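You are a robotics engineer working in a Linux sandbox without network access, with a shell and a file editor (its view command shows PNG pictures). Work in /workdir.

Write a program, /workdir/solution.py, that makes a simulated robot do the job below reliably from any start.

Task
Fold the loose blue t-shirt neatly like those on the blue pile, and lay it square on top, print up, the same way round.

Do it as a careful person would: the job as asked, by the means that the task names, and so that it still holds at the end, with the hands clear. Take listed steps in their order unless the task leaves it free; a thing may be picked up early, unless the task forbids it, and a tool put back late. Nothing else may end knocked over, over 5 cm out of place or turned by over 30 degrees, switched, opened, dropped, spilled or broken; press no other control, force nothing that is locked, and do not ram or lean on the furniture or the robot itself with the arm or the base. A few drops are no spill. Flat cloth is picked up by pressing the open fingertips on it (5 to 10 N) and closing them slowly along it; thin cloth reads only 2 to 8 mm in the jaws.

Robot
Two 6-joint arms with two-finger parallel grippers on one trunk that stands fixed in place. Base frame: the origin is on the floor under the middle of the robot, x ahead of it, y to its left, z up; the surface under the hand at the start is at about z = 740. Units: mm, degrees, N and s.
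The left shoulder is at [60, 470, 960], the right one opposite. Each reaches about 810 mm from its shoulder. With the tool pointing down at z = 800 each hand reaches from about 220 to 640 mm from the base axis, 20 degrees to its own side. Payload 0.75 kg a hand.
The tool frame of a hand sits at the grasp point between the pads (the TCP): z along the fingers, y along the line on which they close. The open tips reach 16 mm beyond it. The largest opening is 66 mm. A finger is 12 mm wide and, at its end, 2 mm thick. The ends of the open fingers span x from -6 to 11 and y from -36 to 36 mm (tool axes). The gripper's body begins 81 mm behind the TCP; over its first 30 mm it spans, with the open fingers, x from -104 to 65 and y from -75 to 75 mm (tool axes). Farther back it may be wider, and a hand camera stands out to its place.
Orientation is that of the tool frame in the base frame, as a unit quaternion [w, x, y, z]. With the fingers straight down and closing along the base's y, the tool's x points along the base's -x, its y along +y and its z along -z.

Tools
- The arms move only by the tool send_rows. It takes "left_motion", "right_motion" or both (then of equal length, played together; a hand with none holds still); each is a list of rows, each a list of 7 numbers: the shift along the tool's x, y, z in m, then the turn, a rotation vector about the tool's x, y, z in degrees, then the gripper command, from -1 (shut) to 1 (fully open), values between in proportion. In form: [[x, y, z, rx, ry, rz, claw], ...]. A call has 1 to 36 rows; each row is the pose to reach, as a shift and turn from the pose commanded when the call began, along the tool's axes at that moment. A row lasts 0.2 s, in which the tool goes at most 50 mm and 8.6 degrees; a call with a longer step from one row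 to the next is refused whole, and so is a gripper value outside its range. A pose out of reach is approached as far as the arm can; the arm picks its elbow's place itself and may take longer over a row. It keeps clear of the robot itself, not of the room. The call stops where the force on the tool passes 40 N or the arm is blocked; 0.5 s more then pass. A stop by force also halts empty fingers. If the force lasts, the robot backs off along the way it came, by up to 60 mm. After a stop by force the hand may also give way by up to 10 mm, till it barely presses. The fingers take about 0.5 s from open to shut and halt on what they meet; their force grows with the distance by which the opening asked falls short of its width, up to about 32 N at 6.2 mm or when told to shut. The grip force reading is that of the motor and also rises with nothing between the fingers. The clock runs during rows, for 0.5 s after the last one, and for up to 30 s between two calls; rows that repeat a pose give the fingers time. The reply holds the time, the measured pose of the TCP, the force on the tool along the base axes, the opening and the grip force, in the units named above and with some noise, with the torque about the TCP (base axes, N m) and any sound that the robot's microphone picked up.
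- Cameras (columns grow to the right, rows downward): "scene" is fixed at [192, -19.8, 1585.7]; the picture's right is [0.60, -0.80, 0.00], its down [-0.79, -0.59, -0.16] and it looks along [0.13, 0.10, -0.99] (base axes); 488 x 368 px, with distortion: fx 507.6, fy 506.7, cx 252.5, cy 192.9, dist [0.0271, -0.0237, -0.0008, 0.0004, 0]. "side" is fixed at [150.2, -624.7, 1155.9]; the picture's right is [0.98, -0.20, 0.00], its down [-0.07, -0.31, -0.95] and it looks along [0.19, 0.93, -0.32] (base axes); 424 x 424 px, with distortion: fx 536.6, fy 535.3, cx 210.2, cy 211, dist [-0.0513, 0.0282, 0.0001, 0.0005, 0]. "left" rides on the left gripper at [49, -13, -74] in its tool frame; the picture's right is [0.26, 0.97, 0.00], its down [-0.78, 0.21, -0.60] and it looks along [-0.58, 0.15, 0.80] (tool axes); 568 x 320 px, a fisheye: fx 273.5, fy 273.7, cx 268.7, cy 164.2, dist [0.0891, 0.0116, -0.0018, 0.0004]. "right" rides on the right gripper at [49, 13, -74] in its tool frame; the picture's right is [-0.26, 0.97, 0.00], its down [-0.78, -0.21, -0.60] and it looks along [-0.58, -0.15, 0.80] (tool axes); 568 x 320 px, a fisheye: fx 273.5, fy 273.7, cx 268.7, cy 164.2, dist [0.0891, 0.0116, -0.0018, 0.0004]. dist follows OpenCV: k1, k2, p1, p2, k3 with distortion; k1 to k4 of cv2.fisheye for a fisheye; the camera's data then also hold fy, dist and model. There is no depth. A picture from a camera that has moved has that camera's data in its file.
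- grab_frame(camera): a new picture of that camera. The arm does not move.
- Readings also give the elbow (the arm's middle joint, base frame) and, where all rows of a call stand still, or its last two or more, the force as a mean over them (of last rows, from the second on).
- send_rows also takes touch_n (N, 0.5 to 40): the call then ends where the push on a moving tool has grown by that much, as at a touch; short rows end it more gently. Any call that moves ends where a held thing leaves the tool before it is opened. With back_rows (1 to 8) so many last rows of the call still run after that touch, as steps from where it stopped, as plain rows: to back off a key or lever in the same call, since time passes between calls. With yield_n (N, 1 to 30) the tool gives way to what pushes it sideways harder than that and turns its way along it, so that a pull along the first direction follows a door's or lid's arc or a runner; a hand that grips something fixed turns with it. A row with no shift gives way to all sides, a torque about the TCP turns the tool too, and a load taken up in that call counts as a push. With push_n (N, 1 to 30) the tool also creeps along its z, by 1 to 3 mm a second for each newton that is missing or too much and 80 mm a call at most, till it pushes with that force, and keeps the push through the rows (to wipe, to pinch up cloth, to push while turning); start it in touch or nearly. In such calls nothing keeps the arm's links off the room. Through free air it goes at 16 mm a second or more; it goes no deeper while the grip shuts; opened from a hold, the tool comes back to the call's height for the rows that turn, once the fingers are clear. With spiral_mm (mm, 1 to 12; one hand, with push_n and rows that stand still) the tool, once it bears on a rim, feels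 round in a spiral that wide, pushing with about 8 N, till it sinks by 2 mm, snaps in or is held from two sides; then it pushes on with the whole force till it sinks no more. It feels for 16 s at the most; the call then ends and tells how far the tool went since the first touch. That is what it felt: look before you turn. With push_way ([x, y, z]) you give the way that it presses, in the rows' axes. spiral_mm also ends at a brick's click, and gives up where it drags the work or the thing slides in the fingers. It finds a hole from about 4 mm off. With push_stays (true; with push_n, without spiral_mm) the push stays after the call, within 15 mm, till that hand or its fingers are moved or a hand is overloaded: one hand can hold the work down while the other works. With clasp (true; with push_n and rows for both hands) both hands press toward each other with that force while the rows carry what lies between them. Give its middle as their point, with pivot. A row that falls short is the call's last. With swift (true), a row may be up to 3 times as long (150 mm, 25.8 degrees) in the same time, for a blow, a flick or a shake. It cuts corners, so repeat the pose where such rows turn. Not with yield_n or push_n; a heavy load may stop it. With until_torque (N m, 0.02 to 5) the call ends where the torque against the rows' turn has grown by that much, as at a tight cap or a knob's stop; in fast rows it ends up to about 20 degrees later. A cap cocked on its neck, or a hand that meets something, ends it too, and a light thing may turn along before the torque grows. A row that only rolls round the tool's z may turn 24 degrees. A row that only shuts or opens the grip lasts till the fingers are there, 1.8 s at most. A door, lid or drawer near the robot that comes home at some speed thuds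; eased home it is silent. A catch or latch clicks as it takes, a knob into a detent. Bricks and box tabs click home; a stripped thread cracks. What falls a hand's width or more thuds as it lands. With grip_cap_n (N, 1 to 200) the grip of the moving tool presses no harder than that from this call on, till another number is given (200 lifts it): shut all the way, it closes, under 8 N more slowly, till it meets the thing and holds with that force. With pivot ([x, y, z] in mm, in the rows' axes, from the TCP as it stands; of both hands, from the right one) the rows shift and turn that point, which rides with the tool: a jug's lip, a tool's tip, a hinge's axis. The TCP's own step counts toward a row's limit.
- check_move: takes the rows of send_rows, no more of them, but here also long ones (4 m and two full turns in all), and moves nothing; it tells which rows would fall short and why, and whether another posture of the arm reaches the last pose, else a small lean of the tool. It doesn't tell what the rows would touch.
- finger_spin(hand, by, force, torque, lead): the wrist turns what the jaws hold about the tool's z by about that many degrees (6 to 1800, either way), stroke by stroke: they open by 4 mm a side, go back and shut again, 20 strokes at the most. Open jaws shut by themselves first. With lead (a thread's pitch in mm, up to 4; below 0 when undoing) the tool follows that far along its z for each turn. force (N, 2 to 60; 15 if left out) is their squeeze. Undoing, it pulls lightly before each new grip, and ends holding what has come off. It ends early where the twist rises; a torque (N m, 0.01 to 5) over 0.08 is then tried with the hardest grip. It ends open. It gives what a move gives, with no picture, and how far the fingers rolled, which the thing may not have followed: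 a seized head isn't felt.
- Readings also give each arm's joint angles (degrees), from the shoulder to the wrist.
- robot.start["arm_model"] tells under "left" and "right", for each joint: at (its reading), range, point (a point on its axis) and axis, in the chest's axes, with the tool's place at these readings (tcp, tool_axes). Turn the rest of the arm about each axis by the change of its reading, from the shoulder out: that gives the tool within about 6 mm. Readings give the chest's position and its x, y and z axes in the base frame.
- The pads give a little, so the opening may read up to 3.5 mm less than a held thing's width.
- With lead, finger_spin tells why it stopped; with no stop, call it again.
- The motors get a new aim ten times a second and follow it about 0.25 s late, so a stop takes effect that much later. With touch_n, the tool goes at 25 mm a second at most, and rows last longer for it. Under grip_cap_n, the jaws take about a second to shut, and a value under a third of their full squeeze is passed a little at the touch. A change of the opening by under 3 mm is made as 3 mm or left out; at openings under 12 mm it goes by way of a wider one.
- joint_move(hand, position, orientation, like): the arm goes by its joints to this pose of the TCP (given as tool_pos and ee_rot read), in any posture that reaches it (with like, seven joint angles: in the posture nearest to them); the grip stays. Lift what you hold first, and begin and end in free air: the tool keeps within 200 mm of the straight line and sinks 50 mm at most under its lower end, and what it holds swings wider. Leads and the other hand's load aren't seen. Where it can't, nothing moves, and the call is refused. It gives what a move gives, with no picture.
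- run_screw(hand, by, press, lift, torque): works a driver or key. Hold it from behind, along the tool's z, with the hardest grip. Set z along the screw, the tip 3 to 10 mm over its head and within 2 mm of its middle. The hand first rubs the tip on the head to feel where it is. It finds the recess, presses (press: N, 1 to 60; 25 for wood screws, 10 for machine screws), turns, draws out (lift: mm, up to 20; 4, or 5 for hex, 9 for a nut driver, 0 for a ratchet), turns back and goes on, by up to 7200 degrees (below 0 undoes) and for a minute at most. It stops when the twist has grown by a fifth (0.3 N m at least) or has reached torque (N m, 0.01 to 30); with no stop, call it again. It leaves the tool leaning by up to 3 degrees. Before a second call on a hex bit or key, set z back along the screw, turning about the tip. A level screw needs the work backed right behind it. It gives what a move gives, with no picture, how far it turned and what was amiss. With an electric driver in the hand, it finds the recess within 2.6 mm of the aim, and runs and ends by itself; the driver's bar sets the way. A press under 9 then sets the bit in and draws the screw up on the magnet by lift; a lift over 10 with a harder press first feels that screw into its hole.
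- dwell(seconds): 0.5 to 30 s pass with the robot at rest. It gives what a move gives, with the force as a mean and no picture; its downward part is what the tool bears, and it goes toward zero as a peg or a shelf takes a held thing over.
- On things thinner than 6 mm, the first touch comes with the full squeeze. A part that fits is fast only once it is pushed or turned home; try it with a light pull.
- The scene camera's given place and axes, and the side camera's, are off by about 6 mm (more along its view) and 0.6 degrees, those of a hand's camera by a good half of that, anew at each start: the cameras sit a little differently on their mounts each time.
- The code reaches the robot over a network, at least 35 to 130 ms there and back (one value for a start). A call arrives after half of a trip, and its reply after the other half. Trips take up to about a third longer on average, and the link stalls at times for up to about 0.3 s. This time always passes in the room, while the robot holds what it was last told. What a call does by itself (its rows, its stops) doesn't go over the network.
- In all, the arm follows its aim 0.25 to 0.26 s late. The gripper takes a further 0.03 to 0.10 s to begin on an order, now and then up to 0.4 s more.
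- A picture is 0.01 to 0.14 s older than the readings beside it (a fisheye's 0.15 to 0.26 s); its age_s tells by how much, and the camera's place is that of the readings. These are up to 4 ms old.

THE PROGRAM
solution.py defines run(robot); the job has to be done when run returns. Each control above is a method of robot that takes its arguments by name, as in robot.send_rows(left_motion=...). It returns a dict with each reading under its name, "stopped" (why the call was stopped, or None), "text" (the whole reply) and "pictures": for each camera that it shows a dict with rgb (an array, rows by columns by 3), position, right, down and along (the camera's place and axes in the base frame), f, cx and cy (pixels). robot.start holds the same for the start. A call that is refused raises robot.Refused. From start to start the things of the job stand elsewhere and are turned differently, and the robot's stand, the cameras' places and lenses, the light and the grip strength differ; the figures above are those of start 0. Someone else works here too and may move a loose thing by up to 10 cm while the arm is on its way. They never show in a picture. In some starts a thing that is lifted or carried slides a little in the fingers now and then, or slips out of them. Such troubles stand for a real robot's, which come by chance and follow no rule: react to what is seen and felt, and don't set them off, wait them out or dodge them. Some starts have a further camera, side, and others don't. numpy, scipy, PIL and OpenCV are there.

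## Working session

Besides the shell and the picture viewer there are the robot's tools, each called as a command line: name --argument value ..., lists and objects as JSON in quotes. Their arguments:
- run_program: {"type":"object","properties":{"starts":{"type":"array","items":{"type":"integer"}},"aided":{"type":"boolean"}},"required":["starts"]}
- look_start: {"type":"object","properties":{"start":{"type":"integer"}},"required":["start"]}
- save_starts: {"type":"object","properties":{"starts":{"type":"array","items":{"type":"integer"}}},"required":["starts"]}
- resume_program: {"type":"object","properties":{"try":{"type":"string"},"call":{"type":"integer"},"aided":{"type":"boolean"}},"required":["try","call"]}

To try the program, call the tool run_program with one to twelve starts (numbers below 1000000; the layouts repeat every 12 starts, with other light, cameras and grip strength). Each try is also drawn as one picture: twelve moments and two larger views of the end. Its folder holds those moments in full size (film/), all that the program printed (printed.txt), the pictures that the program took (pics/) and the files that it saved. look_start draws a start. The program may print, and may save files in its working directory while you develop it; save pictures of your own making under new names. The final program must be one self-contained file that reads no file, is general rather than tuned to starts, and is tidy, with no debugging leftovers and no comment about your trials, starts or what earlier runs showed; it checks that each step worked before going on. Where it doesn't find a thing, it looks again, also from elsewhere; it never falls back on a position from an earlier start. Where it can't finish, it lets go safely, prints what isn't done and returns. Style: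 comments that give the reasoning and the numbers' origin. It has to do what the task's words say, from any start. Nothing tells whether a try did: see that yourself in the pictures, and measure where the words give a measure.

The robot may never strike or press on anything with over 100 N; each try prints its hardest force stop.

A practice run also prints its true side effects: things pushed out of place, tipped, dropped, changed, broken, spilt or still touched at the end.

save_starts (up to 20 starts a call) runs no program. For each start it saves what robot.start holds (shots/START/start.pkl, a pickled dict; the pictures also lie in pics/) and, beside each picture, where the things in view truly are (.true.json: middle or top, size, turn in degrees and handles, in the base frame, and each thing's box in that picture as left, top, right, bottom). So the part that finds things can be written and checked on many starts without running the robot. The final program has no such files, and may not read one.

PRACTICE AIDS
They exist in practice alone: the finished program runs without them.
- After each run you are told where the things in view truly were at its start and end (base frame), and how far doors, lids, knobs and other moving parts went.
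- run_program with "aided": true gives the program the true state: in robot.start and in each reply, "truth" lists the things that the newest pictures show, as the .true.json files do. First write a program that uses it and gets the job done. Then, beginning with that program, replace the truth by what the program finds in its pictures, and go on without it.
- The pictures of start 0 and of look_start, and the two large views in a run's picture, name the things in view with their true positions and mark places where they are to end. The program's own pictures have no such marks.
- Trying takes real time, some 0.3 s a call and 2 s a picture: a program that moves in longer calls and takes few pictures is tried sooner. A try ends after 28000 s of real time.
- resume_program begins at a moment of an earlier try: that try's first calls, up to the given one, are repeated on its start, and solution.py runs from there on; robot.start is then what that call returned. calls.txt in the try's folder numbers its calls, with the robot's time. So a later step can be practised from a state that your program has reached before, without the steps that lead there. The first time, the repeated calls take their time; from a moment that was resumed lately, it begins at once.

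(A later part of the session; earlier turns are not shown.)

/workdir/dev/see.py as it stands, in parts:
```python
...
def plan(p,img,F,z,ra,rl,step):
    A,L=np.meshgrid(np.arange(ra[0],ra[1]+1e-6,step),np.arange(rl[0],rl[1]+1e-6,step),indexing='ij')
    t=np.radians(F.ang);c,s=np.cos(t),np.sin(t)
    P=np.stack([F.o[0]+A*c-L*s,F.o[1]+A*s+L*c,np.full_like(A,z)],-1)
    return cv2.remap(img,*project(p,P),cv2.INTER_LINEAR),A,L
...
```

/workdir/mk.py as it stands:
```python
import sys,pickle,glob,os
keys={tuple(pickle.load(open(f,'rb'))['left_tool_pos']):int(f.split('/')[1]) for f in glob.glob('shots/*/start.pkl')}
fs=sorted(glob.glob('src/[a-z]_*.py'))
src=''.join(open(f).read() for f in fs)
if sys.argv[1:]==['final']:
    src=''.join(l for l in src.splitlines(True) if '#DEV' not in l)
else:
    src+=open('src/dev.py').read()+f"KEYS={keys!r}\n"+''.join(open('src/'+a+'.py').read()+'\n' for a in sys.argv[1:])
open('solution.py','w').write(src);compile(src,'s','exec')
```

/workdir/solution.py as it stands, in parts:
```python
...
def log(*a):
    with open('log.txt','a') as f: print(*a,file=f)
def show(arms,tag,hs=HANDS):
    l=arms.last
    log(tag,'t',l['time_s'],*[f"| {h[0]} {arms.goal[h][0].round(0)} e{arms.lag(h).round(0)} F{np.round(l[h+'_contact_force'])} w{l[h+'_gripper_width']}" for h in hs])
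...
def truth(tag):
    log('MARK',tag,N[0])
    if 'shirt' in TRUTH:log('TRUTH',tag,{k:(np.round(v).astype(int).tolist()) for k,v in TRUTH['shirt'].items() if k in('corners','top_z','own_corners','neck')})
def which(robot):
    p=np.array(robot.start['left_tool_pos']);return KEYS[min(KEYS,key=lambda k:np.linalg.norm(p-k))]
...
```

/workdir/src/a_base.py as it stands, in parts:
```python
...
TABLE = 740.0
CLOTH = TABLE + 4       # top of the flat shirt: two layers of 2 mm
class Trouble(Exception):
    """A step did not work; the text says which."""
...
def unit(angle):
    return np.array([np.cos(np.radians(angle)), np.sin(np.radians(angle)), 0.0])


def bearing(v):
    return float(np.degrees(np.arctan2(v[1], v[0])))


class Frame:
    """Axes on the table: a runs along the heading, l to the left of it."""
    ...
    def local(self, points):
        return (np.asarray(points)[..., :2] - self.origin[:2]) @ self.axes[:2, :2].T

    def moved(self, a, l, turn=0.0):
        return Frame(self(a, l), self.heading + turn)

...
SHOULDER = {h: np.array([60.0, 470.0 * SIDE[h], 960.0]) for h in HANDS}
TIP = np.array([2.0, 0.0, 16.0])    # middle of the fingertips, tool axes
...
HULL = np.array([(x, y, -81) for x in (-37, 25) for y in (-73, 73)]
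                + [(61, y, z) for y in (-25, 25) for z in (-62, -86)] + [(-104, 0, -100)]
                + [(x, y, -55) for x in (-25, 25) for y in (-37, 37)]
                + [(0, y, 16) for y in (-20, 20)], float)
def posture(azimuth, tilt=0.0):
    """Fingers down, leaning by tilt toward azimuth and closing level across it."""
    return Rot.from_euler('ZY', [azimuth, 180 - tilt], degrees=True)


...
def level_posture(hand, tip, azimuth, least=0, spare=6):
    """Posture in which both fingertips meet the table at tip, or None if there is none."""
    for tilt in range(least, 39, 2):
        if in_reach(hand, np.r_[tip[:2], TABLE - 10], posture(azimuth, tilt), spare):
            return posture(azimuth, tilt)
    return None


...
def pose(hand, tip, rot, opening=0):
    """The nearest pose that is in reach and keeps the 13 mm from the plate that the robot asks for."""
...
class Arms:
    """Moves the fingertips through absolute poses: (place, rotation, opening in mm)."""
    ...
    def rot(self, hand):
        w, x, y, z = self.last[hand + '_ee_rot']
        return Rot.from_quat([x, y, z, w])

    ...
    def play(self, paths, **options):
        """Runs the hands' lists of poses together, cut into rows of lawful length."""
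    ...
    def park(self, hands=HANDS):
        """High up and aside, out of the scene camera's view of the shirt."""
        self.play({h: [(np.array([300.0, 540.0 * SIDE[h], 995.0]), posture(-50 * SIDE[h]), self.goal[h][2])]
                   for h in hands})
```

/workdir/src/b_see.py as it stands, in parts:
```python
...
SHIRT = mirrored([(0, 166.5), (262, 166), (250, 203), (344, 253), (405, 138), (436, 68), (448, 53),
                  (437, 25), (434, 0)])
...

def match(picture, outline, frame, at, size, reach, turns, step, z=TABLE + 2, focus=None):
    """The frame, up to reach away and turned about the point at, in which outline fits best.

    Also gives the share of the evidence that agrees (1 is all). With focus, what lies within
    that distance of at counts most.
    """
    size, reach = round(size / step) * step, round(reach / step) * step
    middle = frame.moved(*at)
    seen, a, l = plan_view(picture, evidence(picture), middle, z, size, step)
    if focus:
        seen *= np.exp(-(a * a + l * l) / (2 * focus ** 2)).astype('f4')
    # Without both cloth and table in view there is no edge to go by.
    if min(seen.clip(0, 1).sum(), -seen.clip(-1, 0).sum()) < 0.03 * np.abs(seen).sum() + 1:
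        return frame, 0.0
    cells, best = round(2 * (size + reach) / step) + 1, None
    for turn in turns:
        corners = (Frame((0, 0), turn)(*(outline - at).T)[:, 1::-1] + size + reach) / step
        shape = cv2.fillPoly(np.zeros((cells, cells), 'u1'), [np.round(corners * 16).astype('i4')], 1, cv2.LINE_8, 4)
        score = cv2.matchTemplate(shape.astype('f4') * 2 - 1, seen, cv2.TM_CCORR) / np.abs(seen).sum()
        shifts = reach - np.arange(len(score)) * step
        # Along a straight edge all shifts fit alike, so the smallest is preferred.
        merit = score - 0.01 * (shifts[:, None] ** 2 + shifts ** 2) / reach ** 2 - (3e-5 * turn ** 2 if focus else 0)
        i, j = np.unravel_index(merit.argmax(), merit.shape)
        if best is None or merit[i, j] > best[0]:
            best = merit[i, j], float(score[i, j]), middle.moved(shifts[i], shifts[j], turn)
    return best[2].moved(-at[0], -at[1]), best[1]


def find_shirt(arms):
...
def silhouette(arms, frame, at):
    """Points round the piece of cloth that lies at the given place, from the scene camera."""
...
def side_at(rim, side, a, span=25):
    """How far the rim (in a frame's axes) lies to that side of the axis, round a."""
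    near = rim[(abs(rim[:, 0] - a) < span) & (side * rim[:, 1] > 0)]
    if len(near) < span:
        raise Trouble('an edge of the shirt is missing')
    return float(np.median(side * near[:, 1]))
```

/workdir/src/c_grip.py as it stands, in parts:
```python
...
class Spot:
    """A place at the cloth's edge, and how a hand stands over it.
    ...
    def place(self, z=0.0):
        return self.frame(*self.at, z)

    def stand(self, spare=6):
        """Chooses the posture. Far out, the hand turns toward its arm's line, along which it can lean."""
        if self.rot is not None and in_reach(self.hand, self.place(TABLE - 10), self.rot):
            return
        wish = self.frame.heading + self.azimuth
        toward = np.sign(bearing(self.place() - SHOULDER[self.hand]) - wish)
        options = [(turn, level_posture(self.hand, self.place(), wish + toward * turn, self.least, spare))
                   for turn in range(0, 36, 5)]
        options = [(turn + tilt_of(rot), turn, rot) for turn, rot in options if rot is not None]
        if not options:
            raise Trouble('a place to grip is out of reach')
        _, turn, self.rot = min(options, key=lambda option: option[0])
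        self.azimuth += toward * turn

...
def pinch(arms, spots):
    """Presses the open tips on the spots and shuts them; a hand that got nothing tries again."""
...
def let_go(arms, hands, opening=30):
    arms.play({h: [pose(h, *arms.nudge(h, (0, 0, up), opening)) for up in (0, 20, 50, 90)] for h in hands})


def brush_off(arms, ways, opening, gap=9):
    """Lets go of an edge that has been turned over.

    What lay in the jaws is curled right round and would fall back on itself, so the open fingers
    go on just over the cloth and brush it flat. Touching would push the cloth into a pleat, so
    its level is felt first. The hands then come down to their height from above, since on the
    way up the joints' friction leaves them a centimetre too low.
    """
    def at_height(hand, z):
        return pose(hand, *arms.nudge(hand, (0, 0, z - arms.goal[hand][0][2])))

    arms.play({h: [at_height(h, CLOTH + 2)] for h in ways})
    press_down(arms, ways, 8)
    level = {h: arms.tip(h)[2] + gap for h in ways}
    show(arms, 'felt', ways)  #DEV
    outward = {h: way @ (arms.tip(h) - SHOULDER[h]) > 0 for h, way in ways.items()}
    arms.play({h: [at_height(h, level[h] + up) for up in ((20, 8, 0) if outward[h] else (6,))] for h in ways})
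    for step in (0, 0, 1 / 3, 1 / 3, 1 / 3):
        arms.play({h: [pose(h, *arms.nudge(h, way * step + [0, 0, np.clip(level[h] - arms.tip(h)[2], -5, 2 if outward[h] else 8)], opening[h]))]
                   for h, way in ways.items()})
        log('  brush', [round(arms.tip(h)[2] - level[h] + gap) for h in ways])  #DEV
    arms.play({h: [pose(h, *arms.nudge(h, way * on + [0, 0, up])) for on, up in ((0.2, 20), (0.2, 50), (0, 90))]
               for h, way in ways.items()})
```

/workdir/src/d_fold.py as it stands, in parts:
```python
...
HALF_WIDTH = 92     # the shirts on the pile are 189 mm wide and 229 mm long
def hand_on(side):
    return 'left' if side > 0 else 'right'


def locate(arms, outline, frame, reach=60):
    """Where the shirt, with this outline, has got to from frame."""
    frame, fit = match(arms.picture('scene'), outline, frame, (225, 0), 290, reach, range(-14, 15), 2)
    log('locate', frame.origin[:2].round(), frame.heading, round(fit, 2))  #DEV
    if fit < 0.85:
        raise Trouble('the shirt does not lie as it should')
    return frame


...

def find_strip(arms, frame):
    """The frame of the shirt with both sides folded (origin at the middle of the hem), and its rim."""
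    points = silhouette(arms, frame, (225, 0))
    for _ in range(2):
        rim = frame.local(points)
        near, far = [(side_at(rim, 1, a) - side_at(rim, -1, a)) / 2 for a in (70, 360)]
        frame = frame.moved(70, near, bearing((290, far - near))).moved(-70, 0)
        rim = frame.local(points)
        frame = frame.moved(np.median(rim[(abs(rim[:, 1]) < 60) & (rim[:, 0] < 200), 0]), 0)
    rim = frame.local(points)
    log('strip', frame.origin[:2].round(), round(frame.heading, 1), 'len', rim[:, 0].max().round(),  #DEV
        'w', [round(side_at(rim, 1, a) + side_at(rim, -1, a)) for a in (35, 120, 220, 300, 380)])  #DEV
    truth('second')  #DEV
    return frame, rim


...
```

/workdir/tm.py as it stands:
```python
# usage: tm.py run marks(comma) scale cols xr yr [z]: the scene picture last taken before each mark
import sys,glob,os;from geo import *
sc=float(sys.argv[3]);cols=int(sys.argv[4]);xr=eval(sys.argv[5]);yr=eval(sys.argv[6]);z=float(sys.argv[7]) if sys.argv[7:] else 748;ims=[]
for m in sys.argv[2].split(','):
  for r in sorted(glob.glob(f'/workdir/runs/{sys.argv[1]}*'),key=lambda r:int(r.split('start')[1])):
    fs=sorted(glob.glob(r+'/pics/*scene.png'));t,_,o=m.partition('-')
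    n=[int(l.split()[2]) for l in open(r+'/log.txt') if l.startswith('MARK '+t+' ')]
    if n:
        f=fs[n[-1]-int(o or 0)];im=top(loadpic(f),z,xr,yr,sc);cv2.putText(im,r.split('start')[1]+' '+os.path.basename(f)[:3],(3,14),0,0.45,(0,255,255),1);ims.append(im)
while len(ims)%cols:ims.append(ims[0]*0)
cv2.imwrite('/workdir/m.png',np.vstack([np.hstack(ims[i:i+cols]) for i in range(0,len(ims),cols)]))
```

run_program --starts '[1,2,3,4,5,6,7,8]'

```text
start 1: the program ran to its end; ended at 68 s after 195 calls; force stops 0; side effects: none; picture: runs/023_start1/film.png
truly, at the start (base frame, mm): blue t-shirt middle [432.0, 64.0, 742.0], its own corners (two of the hem, then the upper outer ends) [[191.0, -89.0, 742.0], [211.0, 244.0, 742.0], [562.0, 309.0, 743.0], [532.0, -195.0, 743.0]], the middle of its top edge [635.0, 52.0, 742.0], 100% lying open
truly, at the end (base frame, mm): blue t-shirt middle [420.0, 52.0, 745.0], its own corners (two of the hem, then the upper outer ends) [[191.0, -79.0, 742.0], [220.0, 107.0, 756.0], [504.0, 19.0, 752.0], [531.0, -168.0, 741.0]], the middle of its top edge [623.0, 82.0, 742.0], 78% lying open; folded blue t-shirt middle [372.0, 536.0, 792.0], turned -116.0 degrees; folded blue t-shirt middle [379.0, 533.0, 771.0], turned -115.0 degrees; folded blue t-shirt middle [376.0, 541.0, 750.0], turned -117.0 degrees

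start 2: the program ran to its end; ended at 50 s after 40 calls; force stops 0; side effects: none; picture: runs/023_start2/film.png
truly, at the start (base frame, mm): blue t-shirt middle [458.0, 93.0, 742.0], its own corners (two of the hem, then the upper outer ends) [[243.0, -95.0, 742.0], [212.0, 237.0, 742.0], [549.0, 355.0, 743.0], [596.0, -148.0, 743.0]], the middle of its top edge [660.0, 112.0, 742.0], 100% lying open
truly, at the end (base frame, mm): blue t-shirt middle [439.0, 80.0, 745.0], its own corners (two of the hem, then the upper outer ends) [[226.0, -79.0, 742.0], [243.0, 112.0, 757.0], [526.0, 73.0, 753.0], [584.0, -127.0, 742.0]], the middle of its top edge [631.0, 135.0, 742.0], 78% lying open; folded blue t-shirt middle [398.0, 500.0, 792.0], turned -115.0 degrees; folded blue t-shirt middle [405.0, 496.0, 771.0], turned -113.0 degrees; folded blue t-shirt middle [401.0, 506.0, 750.0], turned -116.0 degrees

start 3: the program ran to its end; ended at 55 s after 40 calls; force stops 0; side effects: none; picture: runs/023_start3/film.png
truly, at the start (base frame, mm): blue t-shirt middle [438.0, 28.0, 742.0], its own corners (two of the hem, then the upper outer ends) [[197.0, -123.0, 742.0], [218.0, 209.0, 742.0], [569.0, 273.0, 743.0], [537.0, -231.0, 743.0]], the middle of its top edge [641.0, 16.0, 742.0], 100% lying open; folded blue t-shirt middle [375.0, 505.0, 792.0], turned -114.0 degrees
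truly, at the end (base frame, mm): blue t-shirt middle [419.0, 11.0, 744.0], its own corners (two of the hem, then the upper outer ends) [[183.0, -102.0, 742.0], [226.0, 85.0, 753.0], [488.0, -42.0, 757.0], [527.0, -213.0, 743.0]], the middle of its top edge [619.0, 33.0, 742.0], 77% lying open; folded blue t-shirt middle [375.0, 505.0, 792.0], turned -114.0 degrees; folded blue t-shirt middle [382.0, 501.0, 771.0], turned -113.0 degrees; folded blue t-shirt middle [378.0, 510.0, 750.0], turned -116.0 degrees

start 4: the program ran to its end; ended at 46 s after 34 calls; force stops 0; side effects: none; picture: runs/023_start4/film.png
truly, at the start (base frame, mm): blue t-shirt middle [451.0, 41.0, 742.0], its own corners (two of the hem, then the upper outer ends) [[212.0, -115.0, 742.0], [228.0, 218.0, 742.0], [578.0, 287.0, 743.0], [554.0, -217.0, 743.0]], the middle of its top edge [654.0, 31.0, 742.0], 100% lying open; folded blue t-shirt middle [339.0, 468.0, 792.0], turned -106.0 degrees; folded blue t-shirt middle [347.0, 460.0, 771.0], turned -105.0 degrees; folded blue t-shirt middle [342.0, 469.0, 750.0], turned -108.0 degrees
truly, at the end (base frame, mm): blue t-shirt middle [434.0, 23.0, 744.0], its own corners (two of the hem, then the upper outer ends) [[201.0, -101.0, 742.0], [227.0, 109.0, 751.0], [496.0, -22.0, 752.0], [547.0, -200.0, 742.0]], the middle of its top edge [636.0, 50.0, 742.0], 78% lying open; folded blue t-shirt middle [339.0, 468.0, 792.0], turned -106.0 degrees; folded blue t-shirt middle [347.0, 460.0, 771.0], turned -105.0 degrees; folded blue t-shirt middle [342.0, 469.0, 750.0], turned -108.0 degrees

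start 5: the program ran to its end; ended at 60 s after 51 calls; force stops 0; side effects: none; picture: runs/023_start5/film.png
truly, at the start (base frame, mm): blue t-shirt middle [446.0, -66.0, 742.0], its own corners (two of the hem, then the upper outer ends) [[228.0, -250.0, 742.0], [202.0, 82.0, 742.0], [541.0, 194.0, 743.0], [580.0, -308.0, 743.0]], the middle of its top edge [648.0, -50.0, 742.0], 100% lying open; folded blue t-shirt middle [395.0, 393.0, 792.0], turned -90.0 degrees
truly, at the end (base frame, mm): blue t-shirt middle [428.0, -51.0, 744.0], its own corners (two of the hem, then the upper outer ends) [[232.0, -111.0, 753.0], [189.0, 60.0, 742.0], [530.0, 180.0, 742.0], [509.0, -23.0, 749.0]], the middle of its top edge [628.0, -68.0, 742.0], 78% lying open; folded blue t-shirt middle [395.0, 393.0, 792.0], turned -90.0 degrees; folded blue t-shirt middle [407.0, 392.0, 771.0], turned -89.0 degrees; folded blue t-shirt middle [399.0, 396.0, 750.0], turned -92.0 degrees

start 6: the program ran to its end; ended at 50 s after 36 calls; force stops 0; side effects: none; picture: runs/023_start6/film.png
truly, at the start (base frame, mm): blue t-shirt middle [444.0, -66.0, 742.0], its own corners (two of the hem, then the upper outer ends) [[216.0, -238.0, 742.0], [209.0, 95.0, 742.0], [553.0, 189.0, 743.0], [565.0, -316.0, 743.0]], the middle of its top edge [647.0, -61.0, 742.0], 100% lying open; folded blue t-shirt middle [398.0, 495.0, 792.0], turned -70.0 degrees; folded blue t-shirt middle [409.0, 496.0, 771.0], turned -69.0 degrees; folded blue t-shirt middle [402.0, 501.0, 750.0], turned -72.0 degrees
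truly, at the end (base frame, mm): blue t-shirt middle [426.0, -52.0, 745.0], its own corners (two of the hem, then the upper outer ends) [[228.0, -121.0, 753.0], [193.0, 67.0, 742.0], [540.0, 171.0, 742.0], [504.0, -11.0, 752.0]], the middle of its top edge [626.0, -81.0, 742.0], 77% lying open; folded blue t-shirt middle [398.0, 495.0, 792.0], turned -70.0 degrees; folded blue t-shirt middle [409.0, 496.0, 771.0], turned -69.0 degrees; folded blue t-shirt middle [402.0, 501.0, 750.0], turned -72.0 degrees

start 7: the program ran to its end; ended at 56 s after 47 calls; force stops 0; side effects: none; picture: runs/023_start7/film.png
truly, at the start (base frame, mm): blue t-shirt middle [430.0, 40.0, 742.0], its own corners (two of the hem, then the upper outer ends) [[189.0, -111.0, 742.0], [210.0, 221.0, 742.0], [561.0, 285.0, 743.0], [528.0, -219.0, 743.0]], the middle of its top edge [633.0, 28.0, 742.0], 100% lying open; folded blue t-shirt middle [377.0, 409.0, 792.0], turned -80.0 degrees; folded blue t-shirt middle [389.0, 415.0, 771.0], turned -79.0 degrees; folded blue t-shirt middle [382.0, 419.0, 750.0], turned -82.0 degrees
truly, at the end (base frame, mm): blue t-shirt middle [419.0, 26.0, 745.0], its own corners (two of the hem, then the upper outer ends) [[180.0, -99.0, 742.0], [215.0, 89.0, 756.0], [516.0, 29.0, 756.0], [522.0, -207.0, 742.0]], the middle of its top edge [620.0, 40.0, 742.0], 82% lying open; folded blue t-shirt middle [377.0, 409.0, 792.0], turned -80.0 degrees; folded blue t-shirt middle [389.0, 415.0, 771.0], turned -79.0 degrees; folded blue t-shirt middle [382.0, 419.0, 750.0], turned -82.0 degrees

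start 8: the program ran to its end; ended at 47 s after 37 calls; force stops 0; side effects: none; picture: runs/023_start8/film.png
truly, at the start (base frame, mm): blue t-shirt middle [428.0, -39.0, 742.0], its own corners (two of the hem, then the upper outer ends) [[205.0, -217.0, 742.0], [188.0, 115.0, 742.0], [530.0, 219.0, 743.0], [556.0, -285.0, 743.0]], the middle of its top edge [631.0, -28.0, 742.0], 100% lying open; folded blue t-shirt middle [408.0, 385.0, 792.0], turned -69.0 degrees; folded blue t-shirt middle [419.0, 384.0, 771.0], turned -67.0 degrees; folded blue t-shirt middle [412.0, 388.0, 750.0], turned -70.0 degrees
truly, at the end (base frame, mm): blue t-shirt middle [406.0, -27.0, 745.0], its own corners (two of the hem, then the upper outer ends) [[209.0, -104.0, 753.0], [173.0, 89.0, 742.0], [519.0, 197.0, 742.0], [487.0, 9.0, 748.0]], the middle of its top edge [605.0, -56.0, 742.0], 76% lying open; folded blue t-shirt middle [408.0, 385.0, 792.0], turned -69.0 degrees; folded blue t-shirt middle [419.0, 384.0, 771.0], turned -67.0 degrees; folded blue t-shirt middle [412.0, 388.0, 750.0], turned -70.0 degrees
```

```bash
cd /workdir; grep -H -E "TROUBLE|SHORT|MISS" runs/023*/log.txt | cut -c10-190; cut -c1-140 runs/023_start1/log.txt; python tm.py 023 first,second 2.2 8 "(170,690)" "(-230,230)"
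```

```text
shirt [192.  77.] -3.5 0.98
  look left [ 12. -10.] -2 1.0 lag [ 4. -3.  4.] tilt 16.0 az -180 rise 0
down t 23.3 | l [237. 226. 731.] e[ 0. -1.  8.] F[-5.  8. 23.] w43.2
  look left [-9. -0.] -2 0.99 lag [ 0. -1.  8.] tilt 16.0 az -180 rise -5
  miss left [-4. -4.]
shut t 25.5 | l [237. 226. 731.] e[ 2. -8.  8.] F[-5.  1. 17.] w3.6
end t 29.5 | l [231. 132. 757.] e[1. 2. 2.] F[-4.  6.  4.] w3.2
felt t 33.3 | l [231. 132. 733.] e[ 2. -1.  9.] F[-4.  8. 17.] w3.2
  brush [10]
  brush [10]
  brush [8]
  brush [9]
  brush [10]
MARK first 2
  look left [-23.  -4.] 10 0.99 lag [-2. -3.  4.] tilt 0.0 az 28.0 rise 0
down t 48.8 | l [503. 285. 730.] e[ 3. -4. 10.] F[-2.  2. 11.] w44.3
  look left [3. 1.] 10 0.98 lag [ 3. -4. 10.] tilt 0.0 az 28.0 rise -4
  miss left [0. 1.]
shut t 51.1 | l [503. 285. 730.] e[ 4. -8. 10.] F[ 2. -2. 12.] w3.2
end t 55.1 | l [488.  47. 758.] e[ 2.  1. -2.] F[ 5. -6.  2.] w2.9
felt t 58.3 | l [488.  47. 735.] e[ 4. -3. 10.] F[11. -9. 11.] w2.9
  brush [2]
  brush [2]
  brush [16]
  brush [2]
  brush [10]
MARK second 3
```

View /workdir/m.png

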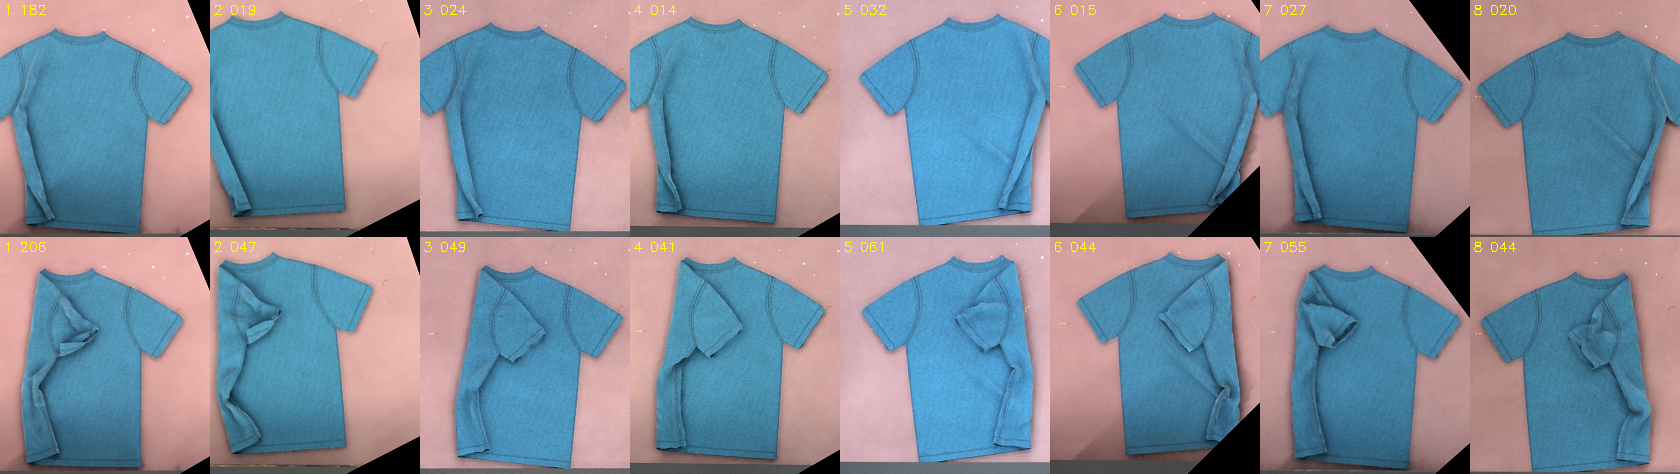

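```bash
cd /workdir && cp -r src dev/src_twopoint && cat > f1.py <<'EOF'
exec(open('src/a_base.py').read())
import re
xs=np.arange(310,170,-4);D=[]
for l in open('runs/023_start1/raw.txt'):
    az,t,lean,z=map(float,l.split()[:4]);m=re.search(r'short: row ([\d, ]+)',l)
    bad=[int(a)-1 for a in m.group(1).replace(',',' ').split()] if m else []
    ok=[x for i,x in enumerate(xs) if i not in bad]
    if ok and min(ok)>176:D.append((Rot.from_rotvec(unit(-72-90)*np.radians(lean))*posture(az,t),z,min(ok)-2,az,t,lean))
def minx(rot,H,z,m):
    p=np.array([0,0,z])+rot.apply(H-TIP);low=p[:,2]<830+m
    return 175+m-p[low,0].min()
for zb in (-81,-90,-100,-110,-130):
    H=HULL.copy();H[H[:,0]==-104,2]=zb
    e=np.array([minx(r,H,z,8)-x for r,z,x,*_ in D]);print(zb,len(e),np.percentile(e,[0,5,25,50,75,95,100]).round())
H=HULL.copy();H[H[:,0]==-104,2]=-100
for r,z,x,*q in D:
    e=minx(r,H,z,8)-x
    if abs(e)>8:print(np.round(q),round(z),x,round(e))
EOF
python f1.py
```

```text
-81 123 [-75. -13.   4.  17.  22.  49.  82.]
-90 123 [-75. -13.   4.  16.  21.  25.  73.]
-100 123 [-75. -20.   4.  16.  21.  25.  26.]
-110 123 [-75. -44.   3.  16.  21.  25.  26.]
-130 123 [-75. -55.   3.  16.  21.  25.  26.]
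[-141.    8.    2.] 726 224 25
[-126.   27.   24.] 754 228 20
[-149.   28.   33.] 725 300 -75
[-122.    1.   29.] 732 264 14
[-122.   16.   12.] 742 240 17
[-193.    4.   27.] 751 280 14
[-137.   20.   28.] 741 224 25
[-184.   22.   21.] 737 184 9
[-146.   10.   24.] 739 228 25
[-188.   25.   31.] 735 188 8
[-120.    2.   13.] 731 252 19
[-157.   24.    9.] 727 196 17
[-164.    3.   25.] 762 220 26
[-158.   29.   20.] 742 192 17
[-131.   15.   21.] 756 236 21
[-160.   22.   28.] 762 200 21
[-154.    7.   32.] 762 228 24
[-172.   16.   18.] 762 192 9
[-134.    0.   30.] 746 256 19
[-116.    2.   34.] 728 264 16
[-126.   17.   12.] 742 232 22
[-148.   18.   34.] 731 308 -66
[-163.   13.   20.] 764 208 22
[-168.    5.   35.] 757 304 -63
[-168.    6.   27.] 733 284 -45
[-153.   22.    7.] 741 200 20
[-121.   14.   37.] 756 304 -35
[-117.    4.    3.] 728 248 16
[-121.   19.   20.] 732 240 18
[-138.   10.   28.] 743 240 22
[-126.   18.   26.] 762 236 23
[-111.   23.   19.] 742 244 16
[-120.    3.   28.] 757 260 17
[-127.   10.   32.] 734 252 17
[-164.   13.   22.] 730 204 25
[-160.    0.   30.] 759 236 20
[-122.   21.   12.] 756 232 -12
[-146.    3.   16.] 728 236 23
[-155.   13.   17.] 748 212 26
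[-147.   25.   21.] 758 204 25
[-131.   13.   24.] 730 240 20
[-128.   17.    9.] 747 232 -13
[-143.    2.   10.] 748 236 24
[-145.   21.    5.] 738 208 22
[-134.   27.   14.] 735 216 20
[-125.   18.   19.] 735 236 21
[-112.    3.   18.] 741 256 16
[-175.   22.   26.] 754 184 16
[-123.   25.   16.] 744 232 18
[-125.   20.   33.] 755 280 -21
[-136.   27.   33.] 732 308 -68
[-131.    3.   17.] 741 248 21
[-168.   30.   11.] 758 180 9
[-129.   27.   25.] 739 224 22
[-150.    7.   31.] 732 232 24
[-146.   16.   27.] 755 220 25
[-186.   19.   17.] 750 188 8
[-136.   18.   29.] 746 232 21
[-150.   25.   19.] 744 200 24
[-173.    5.   28.] 759 212 22
[-137.   11.   23.] 748 236 22
[-128.   18.    8.] 730 228 21
[-152.   24.    9.] 728 196 22
[-125.   12.   12.] 736 240 19
[-164.   17.   21.] 739 200 21
[-141.   20.   22.] 740 220 22
[-142.   18.   14.] 737 216 25
[-149.   18.   24.] 740 212 26
[-147.   30.   17.] 759 200 20
[-119.   29.   24.] 746 236 16
[-158.   23.   20.] 732 200 18
[-170.   17.    6.] 726 192 15
[-158.   23.   25.] 738 200 20
[-124.    8.    6.] 733 240 21
[-121.    9.   20.] 749 248 19
[-147.   27.   18.] 741 200 24
[-169.    7.   26.] 736 216 19
[-122.    8.   27.] 748 256 15
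[-142.   27.    7.] 731 204 21
[-185.    2.   21.] 732 288 9
[-126.    1.   15.] 744 252 20
[-177.   11.    9.] 736 192 20
[-116.   13.   15.] 749 248 -12
[-132.   24.   24.] 730 224 22
[-119.   14.   30.] 744 252 16
```

```bash
cd /workdir && python - <<'EOF'
a=open('src/a_base.py').read()
a=a.replace("[(-104, 0, -100)]","[(-104, y, -81) for y in (-20, 20)]")
open('src/a_base.py','w').write(a)
b=open('src/b_see.py').read()
b=b.replace("z=TABLE + 2, focus=None):","z=TABLE + 2, focus=None, skip=0):")
b=b.replace("""    that distance of at counts most.
""","""    that distance of at counts most. skip names a side (1 is the left) that is left out.
""")
b=b.replace("    # Without both cloth","    seen[skip * (l + at[1]) > 60] = 0\n    # Without both cloth")
open('src/b_see.py','w').write(b)
c=open('src/c_grip.py').read()
c=c[:c.index("def brush_off")]
c=c.replace("""        toward = np.sign(bearing(self.place() - SHOULDER[self.hand]) - wish)""","""        toward = np.sign(bearing(self.place() - SHOULDER[self.hand]) - wish)""")
c+='''def brush_off(ends, ways, opening):
    """Paths that let go of an edge that has been turned over, from these poses.

    What lay in the jaws is curled right round and would fall back on itself, so the open fingers
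    go on just over the cloth and brush it flat. Two rows give them the time to open.
    """
    steps = [(0, 0)] * 3 + [(0.33, 0), (0.67, 0), (1, 0), (1.2, 20), (1.3, 50), (1.3, 90)]
    return {h: [pose(h, tip + ways[h] * on + [0, 0, up], rot, opening) for on, up in steps]
            for h, (tip, rot, _) in ends.items()}
'''
open('src/c_grip.py','w').write(c)
d=open('src/d_fold.py').read()
i=d.index("def locate");j=d.index("def find_strip")
d=d[:i]+'''def locate(arms, outline, frame, reach=60, skip=0):
    """Where the shirt, with this outline, has got to from frame."""
    picture = arms.picture('scene')
    frame, _ = match(picture, outline, frame, (225, 0), 290, reach, range(-16, 17, 2), 3, skip=skip)
    frame, fit = match(picture, outline, frame, (225, 0), 290, 6, np.arange(-2, 2.1, 0.5), 1.5, skip=skip)
    log('locate', frame.origin[:2].round(), frame.heading, round(fit, 2))  #DEV
    if fit < 0.85:
        raise Trouble('the shirt does not lie as it should')
    return frame, picture


def dragged(frame, held, pull):
    """Where the shirt gets to when its point held is pulled along: a plate with even friction.

    Its middle lies 235 mm from the hem, and its weight a mean 155 mm from the middle.
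    """
    for _ in range(6):
        arm, step = frame(*held) - frame(235, 0), pull / 6
        turn = np.degrees(np.cross(arm, step)[2] / (155 ** 2 + arm @ arm))
        frame = Frame(frame(*held) + step, frame.heading + turn).moved(-held[0], -held[1])
    return frame


def off_station(frame, y):
    """How badly the shirt lies, 1 being just good enough."""
    x_off, y_off = frame.origin[0] - VAR['x0'], frame(235, 0)[1] - y
    return np.linalg.norm([x_off / 28, y_off / 18, frame.heading / 6])


def centre_shirt(arms, frame, outline, y, sides):
    """Pulls the shirt by a side seam till it lies straight, with its middle at y. Pushed cloth would buckle."""
    for _ in range(3):
        if off_station(frame, y) < 1:
            break
        plans = [(side, a, length * unit(frame.heading + side * slant)) for side in sides for a in range(40, 221, 30)
                 for length in range(24, 150, 8) for slant in (60, 75, 90, 105, 120)]
        plans = [(off_station(dragged(frame, (a, 140 * side), pull), y), side, a, pull) for side, a, pull in plans
                 if level_posture(hand_on(side), frame(a, 158 * side), frame.heading + side * (0 if a > 120 else -180), 16)]
        left, side, a, pull = min(plans, key=lambda plan: plan[0])
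        if left > off_station(frame, y) - 0.3:
            break
        hand = hand_on(side)
        spot = Spot(hand, outline, frame, (a, 166.5 * side), (a, 158 * side), 0 if a > 120 else -180 * side, 36, least=0 if a > 120 else 16)
        log('pull', side, a, pull.round(), 'to', dragged(frame, (a, 140 * side), pull).origin.round(), round(dragged(frame, (a, 140 * side), pull).heading))  #DEV
        pinch(arms, [spot])
        start, goal = spot.frame(*spot.got, CLOTH + spot.rise + 12), dragged(frame, (a, 140 * side), pull)
        way = pull - 18 * side * frame.axes[1]      # closing has drawn the cloth half the opening along
        turn = Rot.from_euler('z', goal.heading - frame.heading, degrees=True).as_rotvec()
        arms.play({hand: [pose(hand, start + way * u, Rot.from_rotvec(turn * u) * spot.rot)
                          for u in np.linspace(0, 1, 3 + int(np.linalg.norm(way) / 15))]})
        let_go(arms, [hand], 36)
        arms.park([hand])
        frame, _ = locate(arms, outline, goal)
    return frame


def turn_over(spot, end, azimuth, rise):
    """Path that carries the pinched edge over in an arc to the place end."""
    start = spot.frame(*spot.got, CLOTH + spot.rise + 8)
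    end = np.r_[end[:2], CLOTH + spot.rise + rise]
    height, begun = 15 + 0.25 * np.linalg.norm(end - start), spot.frame.heading + spot.azimuth
    return [pose(spot.hand, start + (end - start) * (1 - np.cos(u * np.pi)) / 2 + [0, 0, height * np.sin(u * np.pi)],
                 posture(begun + (azimuth - begun) * u, spot.least))
            for u in np.linspace(0, 1, 17)]


def fold_side(arms, frame, outline, side, widths, under):
    """Turns one side over the back, first at the hem, then by the cuff, leaving these widths there.

    The cloth leaves the jaws where the inner finger stood, and 14 mm go into a fold's round edge.
    """
    hand = hand_on(side)
    hem = Spot(hand, outline, frame, (20, 166.5 * side), (28, 157 * side), -180 * side, 44, least=16)
    pinch(arms, [hem])
    inner = side * hem.got[1] - 22
    end = hem.frame(hem.got[0] + VAR['ha'], side * (2 * widths[0] + 14 - inner + VAR['hl']))
    arms.play({hand: turn_over(hem, end, frame.heading + (VAR['hy'] - 180) * side, 14)})
    show(arms, 'end', [hand])  #DEV
    let_go(arms, [hand], 24)
    arms.park([hand])

    # That has drawn the shirt along a little, and swung the sleeve about the shoulder.
    frame, picture = locate(arms, outline, frame, skip=side)
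    truth('hem%d' % bool(under))  #DEV
    edge = np.array([297, 228 * side]) + VAR['ce'] * unit(28 * side)[:2]
    sleeve, fit = match(picture, SHIRT, frame, edge, 90, 45, range(-24, 25, 3), 1.5, focus=55)
    log('sleeve', frame.local(sleeve(*edge)).round(), sleeve.heading - frame.heading, round(fit, 2))  #DEV
    # Across the cuff: one finger 11 mm off the cloth, the other 33 mm on it.
    inward = unit(-62 * side)[:2]
    cuff = Spot(hand, SHIRT, sleeve, edge, edge + 11 * inward, 28 * side)
    pinch(arms, [cuff])
    a, inner = (cuff.got + 22 * inward) * [1, side]
    end = frame(a + VAR['ca'], side * (2 * widths[1] + 14 - inner + VAR['cl'])) + cuff.frame.origin - sleeve.origin
    path = turn_over(cuff, end, frame.heading - 28 * side, VAR['gap'] + under)
    arms.play({hand: path})
    show(arms, 'end', [hand])  #DEV
    arms.play(brush_off({hand: path[-1]}, {hand: 42 * unit(frame.heading - side * VAR['bd'])}, 36))
    arms.park([hand])
    return frame


def fold_sides(arms):
    frame = find_shirt(arms)
    # A hand reaches across the shirt only if it lies toward that hand's side.
    side = 1 if frame(235, 0)[1] > 0 else -1
    y = side * np.clip(side * frame(235, 0)[1], 10, 100) * VAR['late']
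    frame = centre_shirt(arms, frame, SHIRT, y, (1, -1))
    frame = fold_side(arms, frame, SHIRT, side, (HALF_WIDTH, HALF_WIDTH), 0)

    outline = SHIRT.copy()
    folded = side * outline[:, 1] > HALF_WIDTH
    outline[folded] = [(424 if a > 100 else 0, side * HALF_WIDTH) for a, _ in outline[folded]]
    frame, _ = locate(arms, outline, frame, skip=side)
    rim = frame.local(silhouette(arms, frame, (225, 0)))
    first = np.array([side_at(rim, side, a) for a in (40, 190, 360)])
    log('first', first.round())  #DEV
    truth('first')  #DEV
    widths = np.clip(2 * HALF_WIDTH - first[[0, 2]], HALF_WIDTH - 6, HALF_WIDTH + 4)
    frame = centre_shirt(arms, frame, outline, 0, (-side,))
    return fold_side(arms, frame, outline, -side, widths, 5)


'''+d[j:]
open('src/d_fold.py','w').write(d)
EOF
cat > src/x3.py <<'EOF'
VAR={}
def run(robot):
    arms=Arms(robot);k=which(robot);VAR.update(x0=218,ha=0,hl=0,hy=8,ce=20,ca=8,cl=0,gap=11,bd=85,late=k%2)
    VAR.update([{},dict(ha=12,ca=14)][k//2%2]);log(VAR)
    try:
        arms.park();F,rim=find_strip(arms,fold_sides(arms))
    except Trouble as e:
        log('TROUBLE',e);print(e)
EOF
python mk.py x3; python - <<'EOF'
import time
exec(open('/workdir/solution.py').read())
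VAR.update(x0=218)
frame=Frame((250,-94),21.5);t=time.time();y=0
plans = [(side, a, length * unit(frame.heading + side * slant)) for side in (1,-1) for a in range(40, 221, 30) for length in range(24, 150, 8) for slant in (60, 75, 90, 105, 120)]
plans = [(off_station(dragged(frame, (a, 140 * side), pull), y), side, a, pull) for side, a, pull in plans if level_posture(hand_on(side), frame(a, 158 * side), frame.heading + side * (0 if a > 120 else -180), 16)]
print(min(plans,key=lambda p:p[0]),time.time()-t)
EOF
```

```text
(np.float64(1.7527445018586636), 1, 40, array([13.00722818, 87.03339598,  0.        ])) 0.46755337715148926
```

run_program --starts '[0,1,2,3,4,5,6,7]' --aided true

```text
start 0: the program ran to its end; ended at 149 s after 100 calls; force stops 0; side effects: none; picture: runs/024_start0/film.png
truly, at the start (base frame, mm): blue t-shirt middle [457.0, -1.0, 742.0], its own corners (two of the hem, then the upper outer ends) [[304.0, -242.0, 742.0], [180.0, 67.0, 742.0], [469.0, 276.0, 743.0], [657.0, -192.0, 743.0]], the middle of its top edge [645.0, 75.0, 742.0], 100% lying open; folded blue t-shirt middle [363.0, 419.0, 792.0], turned -88.0 degrees; folded blue t-shirt middle [376.0, 420.0, 771.0], turned -87.0 degrees; folded blue t-shirt middle [369.0, 423.0, 750.0], turned -90.0 degrees
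truly, at the end (base frame, mm): blue t-shirt middle [419.0, 43.0, 748.0], its own corners (two of the hem, then the upper outer ends) [[212.0, 22.0, 756.0], [223.0, 40.0, 760.0], [537.0, -3.0, 761.0], [538.0, 110.0, 752.0]], the middle of its top edge [610.0, 50.0, 742.0], 49% lying open; folded blue t-shirt middle [363.0, 419.0, 792.0], turned -88.0 degrees; folded blue t-shirt middle [376.0, 420.0, 771.0], turned -87.0 degrees; folded blue t-shirt middle [369.0, 423.0, 750.0], turned -90.0 degrees

start 1: the program ran to its end; ended at 105 s after 67 calls; force stops 0; side effects: none; picture: runs/024_start1/film.png
truly, at the start (base frame, mm): blue t-shirt middle [432.0, 64.0, 742.0], its own corners (two of the hem, then the upper outer ends) [[191.0, -89.0, 742.0], [211.0, 244.0, 742.0], [562.0, 309.0, 743.0], [532.0, -195.0, 743.0]], the middle of its top edge [635.0, 52.0, 742.0], 100% lying open
truly, at the end (base frame, mm): blue t-shirt middle [430.0, 12.0, 747.0], its own corners (two of the hem, then the upper outer ends) [[221.0, -58.0, 755.0], [230.0, -7.0, 757.0], [565.0, 2.0, 749.0], [538.0, 78.0, 761.0]], the middle of its top edge [621.0, 42.0, 742.0], 53% lying open; folded blue t-shirt middle [372.0, 536.0, 792.0], turned -116.0 degrees; folded blue t-shirt middle [379.0, 533.0, 771.0], turned -115.0 degrees; folded blue t-shirt middle [376.0, 541.0, 750.0], turned -117.0 degrees

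start 2: the program ran to its end; ended at 108 s after 69 calls; force stops 0; side effects: none; picture: runs/024_start2/film.png
truly, at the start (base frame, mm): blue t-shirt middle [458.0, 93.0, 742.0], its own corners (two of the hem, then the upper outer ends) [[243.0, -95.0, 742.0], [212.0, 237.0, 742.0], [549.0, 355.0, 743.0], [596.0, -148.0, 743.0]], the middle of its top edge [660.0, 112.0, 742.0], 100% lying open
truly, at the end (base frame, mm): blue t-shirt middle [449.0, -24.0, 749.0], its own corners (two of the hem, then the upper outer ends) [[262.0, -38.0, 755.0], [259.0, -14.0, 758.0], [570.0, -84.0, 749.0], [580.0, -10.0, 769.0]], the middle of its top edge [638.0, -39.0, 742.0], 45% lying open; folded blue t-shirt middle [398.0, 500.0, 792.0], turned -115.0 degrees; folded blue t-shirt middle [405.0, 496.0, 771.0], turned -113.0 degrees; folded blue t-shirt middle [401.0, 506.0, 750.0], turned -116.0 degrees

start 3: the program ran to its end; ended at 96 s after 60 calls; force stops 0; side effects: none; picture: runs/024_start3/film.png
truly, at the start (base frame, mm): blue t-shirt middle [438.0, 28.0, 742.0], its own corners (two of the hem, then the upper outer ends) [[197.0, -123.0, 742.0], [218.0, 209.0, 742.0], [569.0, 273.0, 743.0], [537.0, -231.0, 743.0]], the middle of its top edge [641.0, 16.0, 742.0], 100% lying open; folded blue t-shirt middle [375.0, 505.0, 792.0], turned -114.0 degrees
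truly, at the end (base frame, mm): blue t-shirt middle [428.0, 8.0, 749.0], its own corners (two of the hem, then the upper outer ends) [[231.0, -13.0, 755.0], [228.0, 25.0, 749.0], [545.0, -54.0, 747.0], [567.0, 58.0, 757.0]], the middle of its top edge [617.0, -5.0, 742.0], 47% lying open; folded blue t-shirt middle [375.0, 505.0, 792.0], turned -114.0 degrees; folded blue t-shirt middle [382.0, 501.0, 771.0], turned -113.0 degrees; folded blue t-shirt middle [378.0, 510.0, 750.0], turned -116.0 degrees

start 4: the program ran to its end; ended at 98 s after 63 calls; force stops 0; side effects: none; picture: runs/024_start4/film.png
truly, at the start (base frame, mm): blue t-shirt middle [451.0, 41.0, 742.0], its own corners (two of the hem, then the upper outer ends) [[212.0, -115.0, 742.0], [228.0, 218.0, 742.0], [578.0, 287.0, 743.0], [554.0, -217.0, 743.0]], the middle of its top edge [654.0, 31.0, 742.0], 100% lying open; folded blue t-shirt middle [339.0, 468.0, 792.0], turned -106.0 degrees; folded blue t-shirt middle [347.0, 460.0, 771.0], turned -105.0 degrees; folded blue t-shirt middle [342.0, 469.0, 750.0], turned -108.0 degrees
truly, at the end (base frame, mm): blue t-shirt middle [439.0, -10.0, 748.0], its own corners (two of the hem, then the upper outer ends) [[244.0, -51.0, 750.0], [230.0, -11.0, 752.0], [546.0, -57.0, 752.0], [566.0, 50.0, 758.0]], the middle of its top edge [632.0, 4.0, 742.0], 51% lying open; folded blue t-shirt middle [339.0, 468.0, 792.0], turned -106.0 degrees; folded blue t-shirt middle [347.0, 460.0, 771.0], turned -105.0 degrees; folded blue t-shirt middle [342.0, 469.0, 750.0], turned -108.0 degrees

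start 5: the program ran to its end; ended at 101 s after 63 calls; force stops 0; side effects: none; picture: runs/024_start5/film.png
truly, at the start (base frame, mm): blue t-shirt middle [446.0, -66.0, 742.0], its own corners (two of the hem, then the upper outer ends) [[228.0, -250.0, 742.0], [202.0, 82.0, 742.0], [541.0, 194.0, 743.0], [580.0, -308.0, 743.0]], the middle of its top edge [648.0, -50.0, 742.0], 100% lying open; folded blue t-shirt middle [395.0, 393.0, 792.0], turned -90.0 degrees
truly, at the end (base frame, mm): blue t-shirt middle [422.0, -17.0, 748.0], its own corners (two of the hem, then the upper outer ends) [[210.0, 10.0, 750.0], [231.0, 44.0, 756.0], [531.0, -98.0, 763.0], [547.0, 11.0, 756.0]], the middle of its top edge [614.0, -50.0, 742.0], 49% lying open; folded blue t-shirt middle [395.0, 393.0, 792.0], turned -90.0 degrees; folded blue t-shirt middle [407.0, 392.0, 771.0], turned -89.0 degrees; folded blue t-shirt middle [399.0, 396.0, 750.0], turned -92.0 degrees

start 6: the program ran to its end; ended at 111 s after 70 calls; force stops 0; side effects: none; picture: runs/024_start6/film.png
truly, at the start (base frame, mm): blue t-shirt middle [444.0, -66.0, 742.0], its own corners (two of the hem, then the upper outer ends) [[216.0, -238.0, 742.0], [209.0, 95.0, 742.0], [553.0, 189.0, 743.0], [565.0, -316.0, 743.0]], the middle of its top edge [647.0, -61.0, 742.0], 100% lying open; folded blue t-shirt middle [398.0, 495.0, 792.0], turned -70.0 degrees; folded blue t-shirt middle [409.0, 496.0, 771.0], turned -69.0 degrees; folded blue t-shirt middle [402.0, 501.0, 750.0], turned -72.0 degrees
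truly, at the end (base frame, mm): blue t-shirt middle [416.0, 18.0, 748.0], its own corners (two of the hem, then the upper outer ends) [[216.0, 3.0, 757.0], [230.0, 42.0, 756.0], [543.0, -28.0, 756.0], [543.0, 72.0, 752.0]], the middle of its top edge [607.0, 7.0, 742.0], 50% lying open; folded blue t-shirt middle [398.0, 495.0, 792.0], turned -70.0 degrees; folded blue t-shirt middle [409.0, 496.0, 771.0], turned -69.0 degrees; folded blue t-shirt middle [402.0, 501.0, 750.0], turned -72.0 degrees

start 7: the program ran to its end; ended at 93 s after 53 calls; force stops 0; side effects: none; picture: runs/024_start7/film.png
truly, at the start (base frame, mm): blue t-shirt middle [430.0, 40.0, 742.0], its own corners (two of the hem, then the upper outer ends) [[189.0, -111.0, 742.0], [210.0, 221.0, 742.0], [561.0, 285.0, 743.0], [528.0, -219.0, 743.0]], the middle of its top edge [633.0, 28.0, 742.0], 100% lying open; folded blue t-shirt middle [377.0, 409.0, 792.0], turned -80.0 degrees; folded blue t-shirt middle [389.0, 415.0, 771.0], turned -79.0 degrees; folded blue t-shirt middle [382.0, 419.0, 750.0], turned -82.0 degrees
truly, at the end (base frame, mm): blue t-shirt middle [428.0, 15.0, 749.0], its own corners (two of the hem, then the upper outer ends) [[221.0, -22.0, 752.0], [235.0, -1.0, 757.0], [553.0, 1.0, 762.0], [529.0, 99.0, 764.0]], the middle of its top edge [622.0, 15.0, 742.0], 48% lying open; folded blue t-shirt middle [377.0, 409.0, 792.0], turned -80.0 degrees; folded blue t-shirt middle [389.0, 415.0, 771.0], turned -79.0 degrees; folded blue t-shirt middle [382.0, 419.0, 750.0], turned -82.0 degrees
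```

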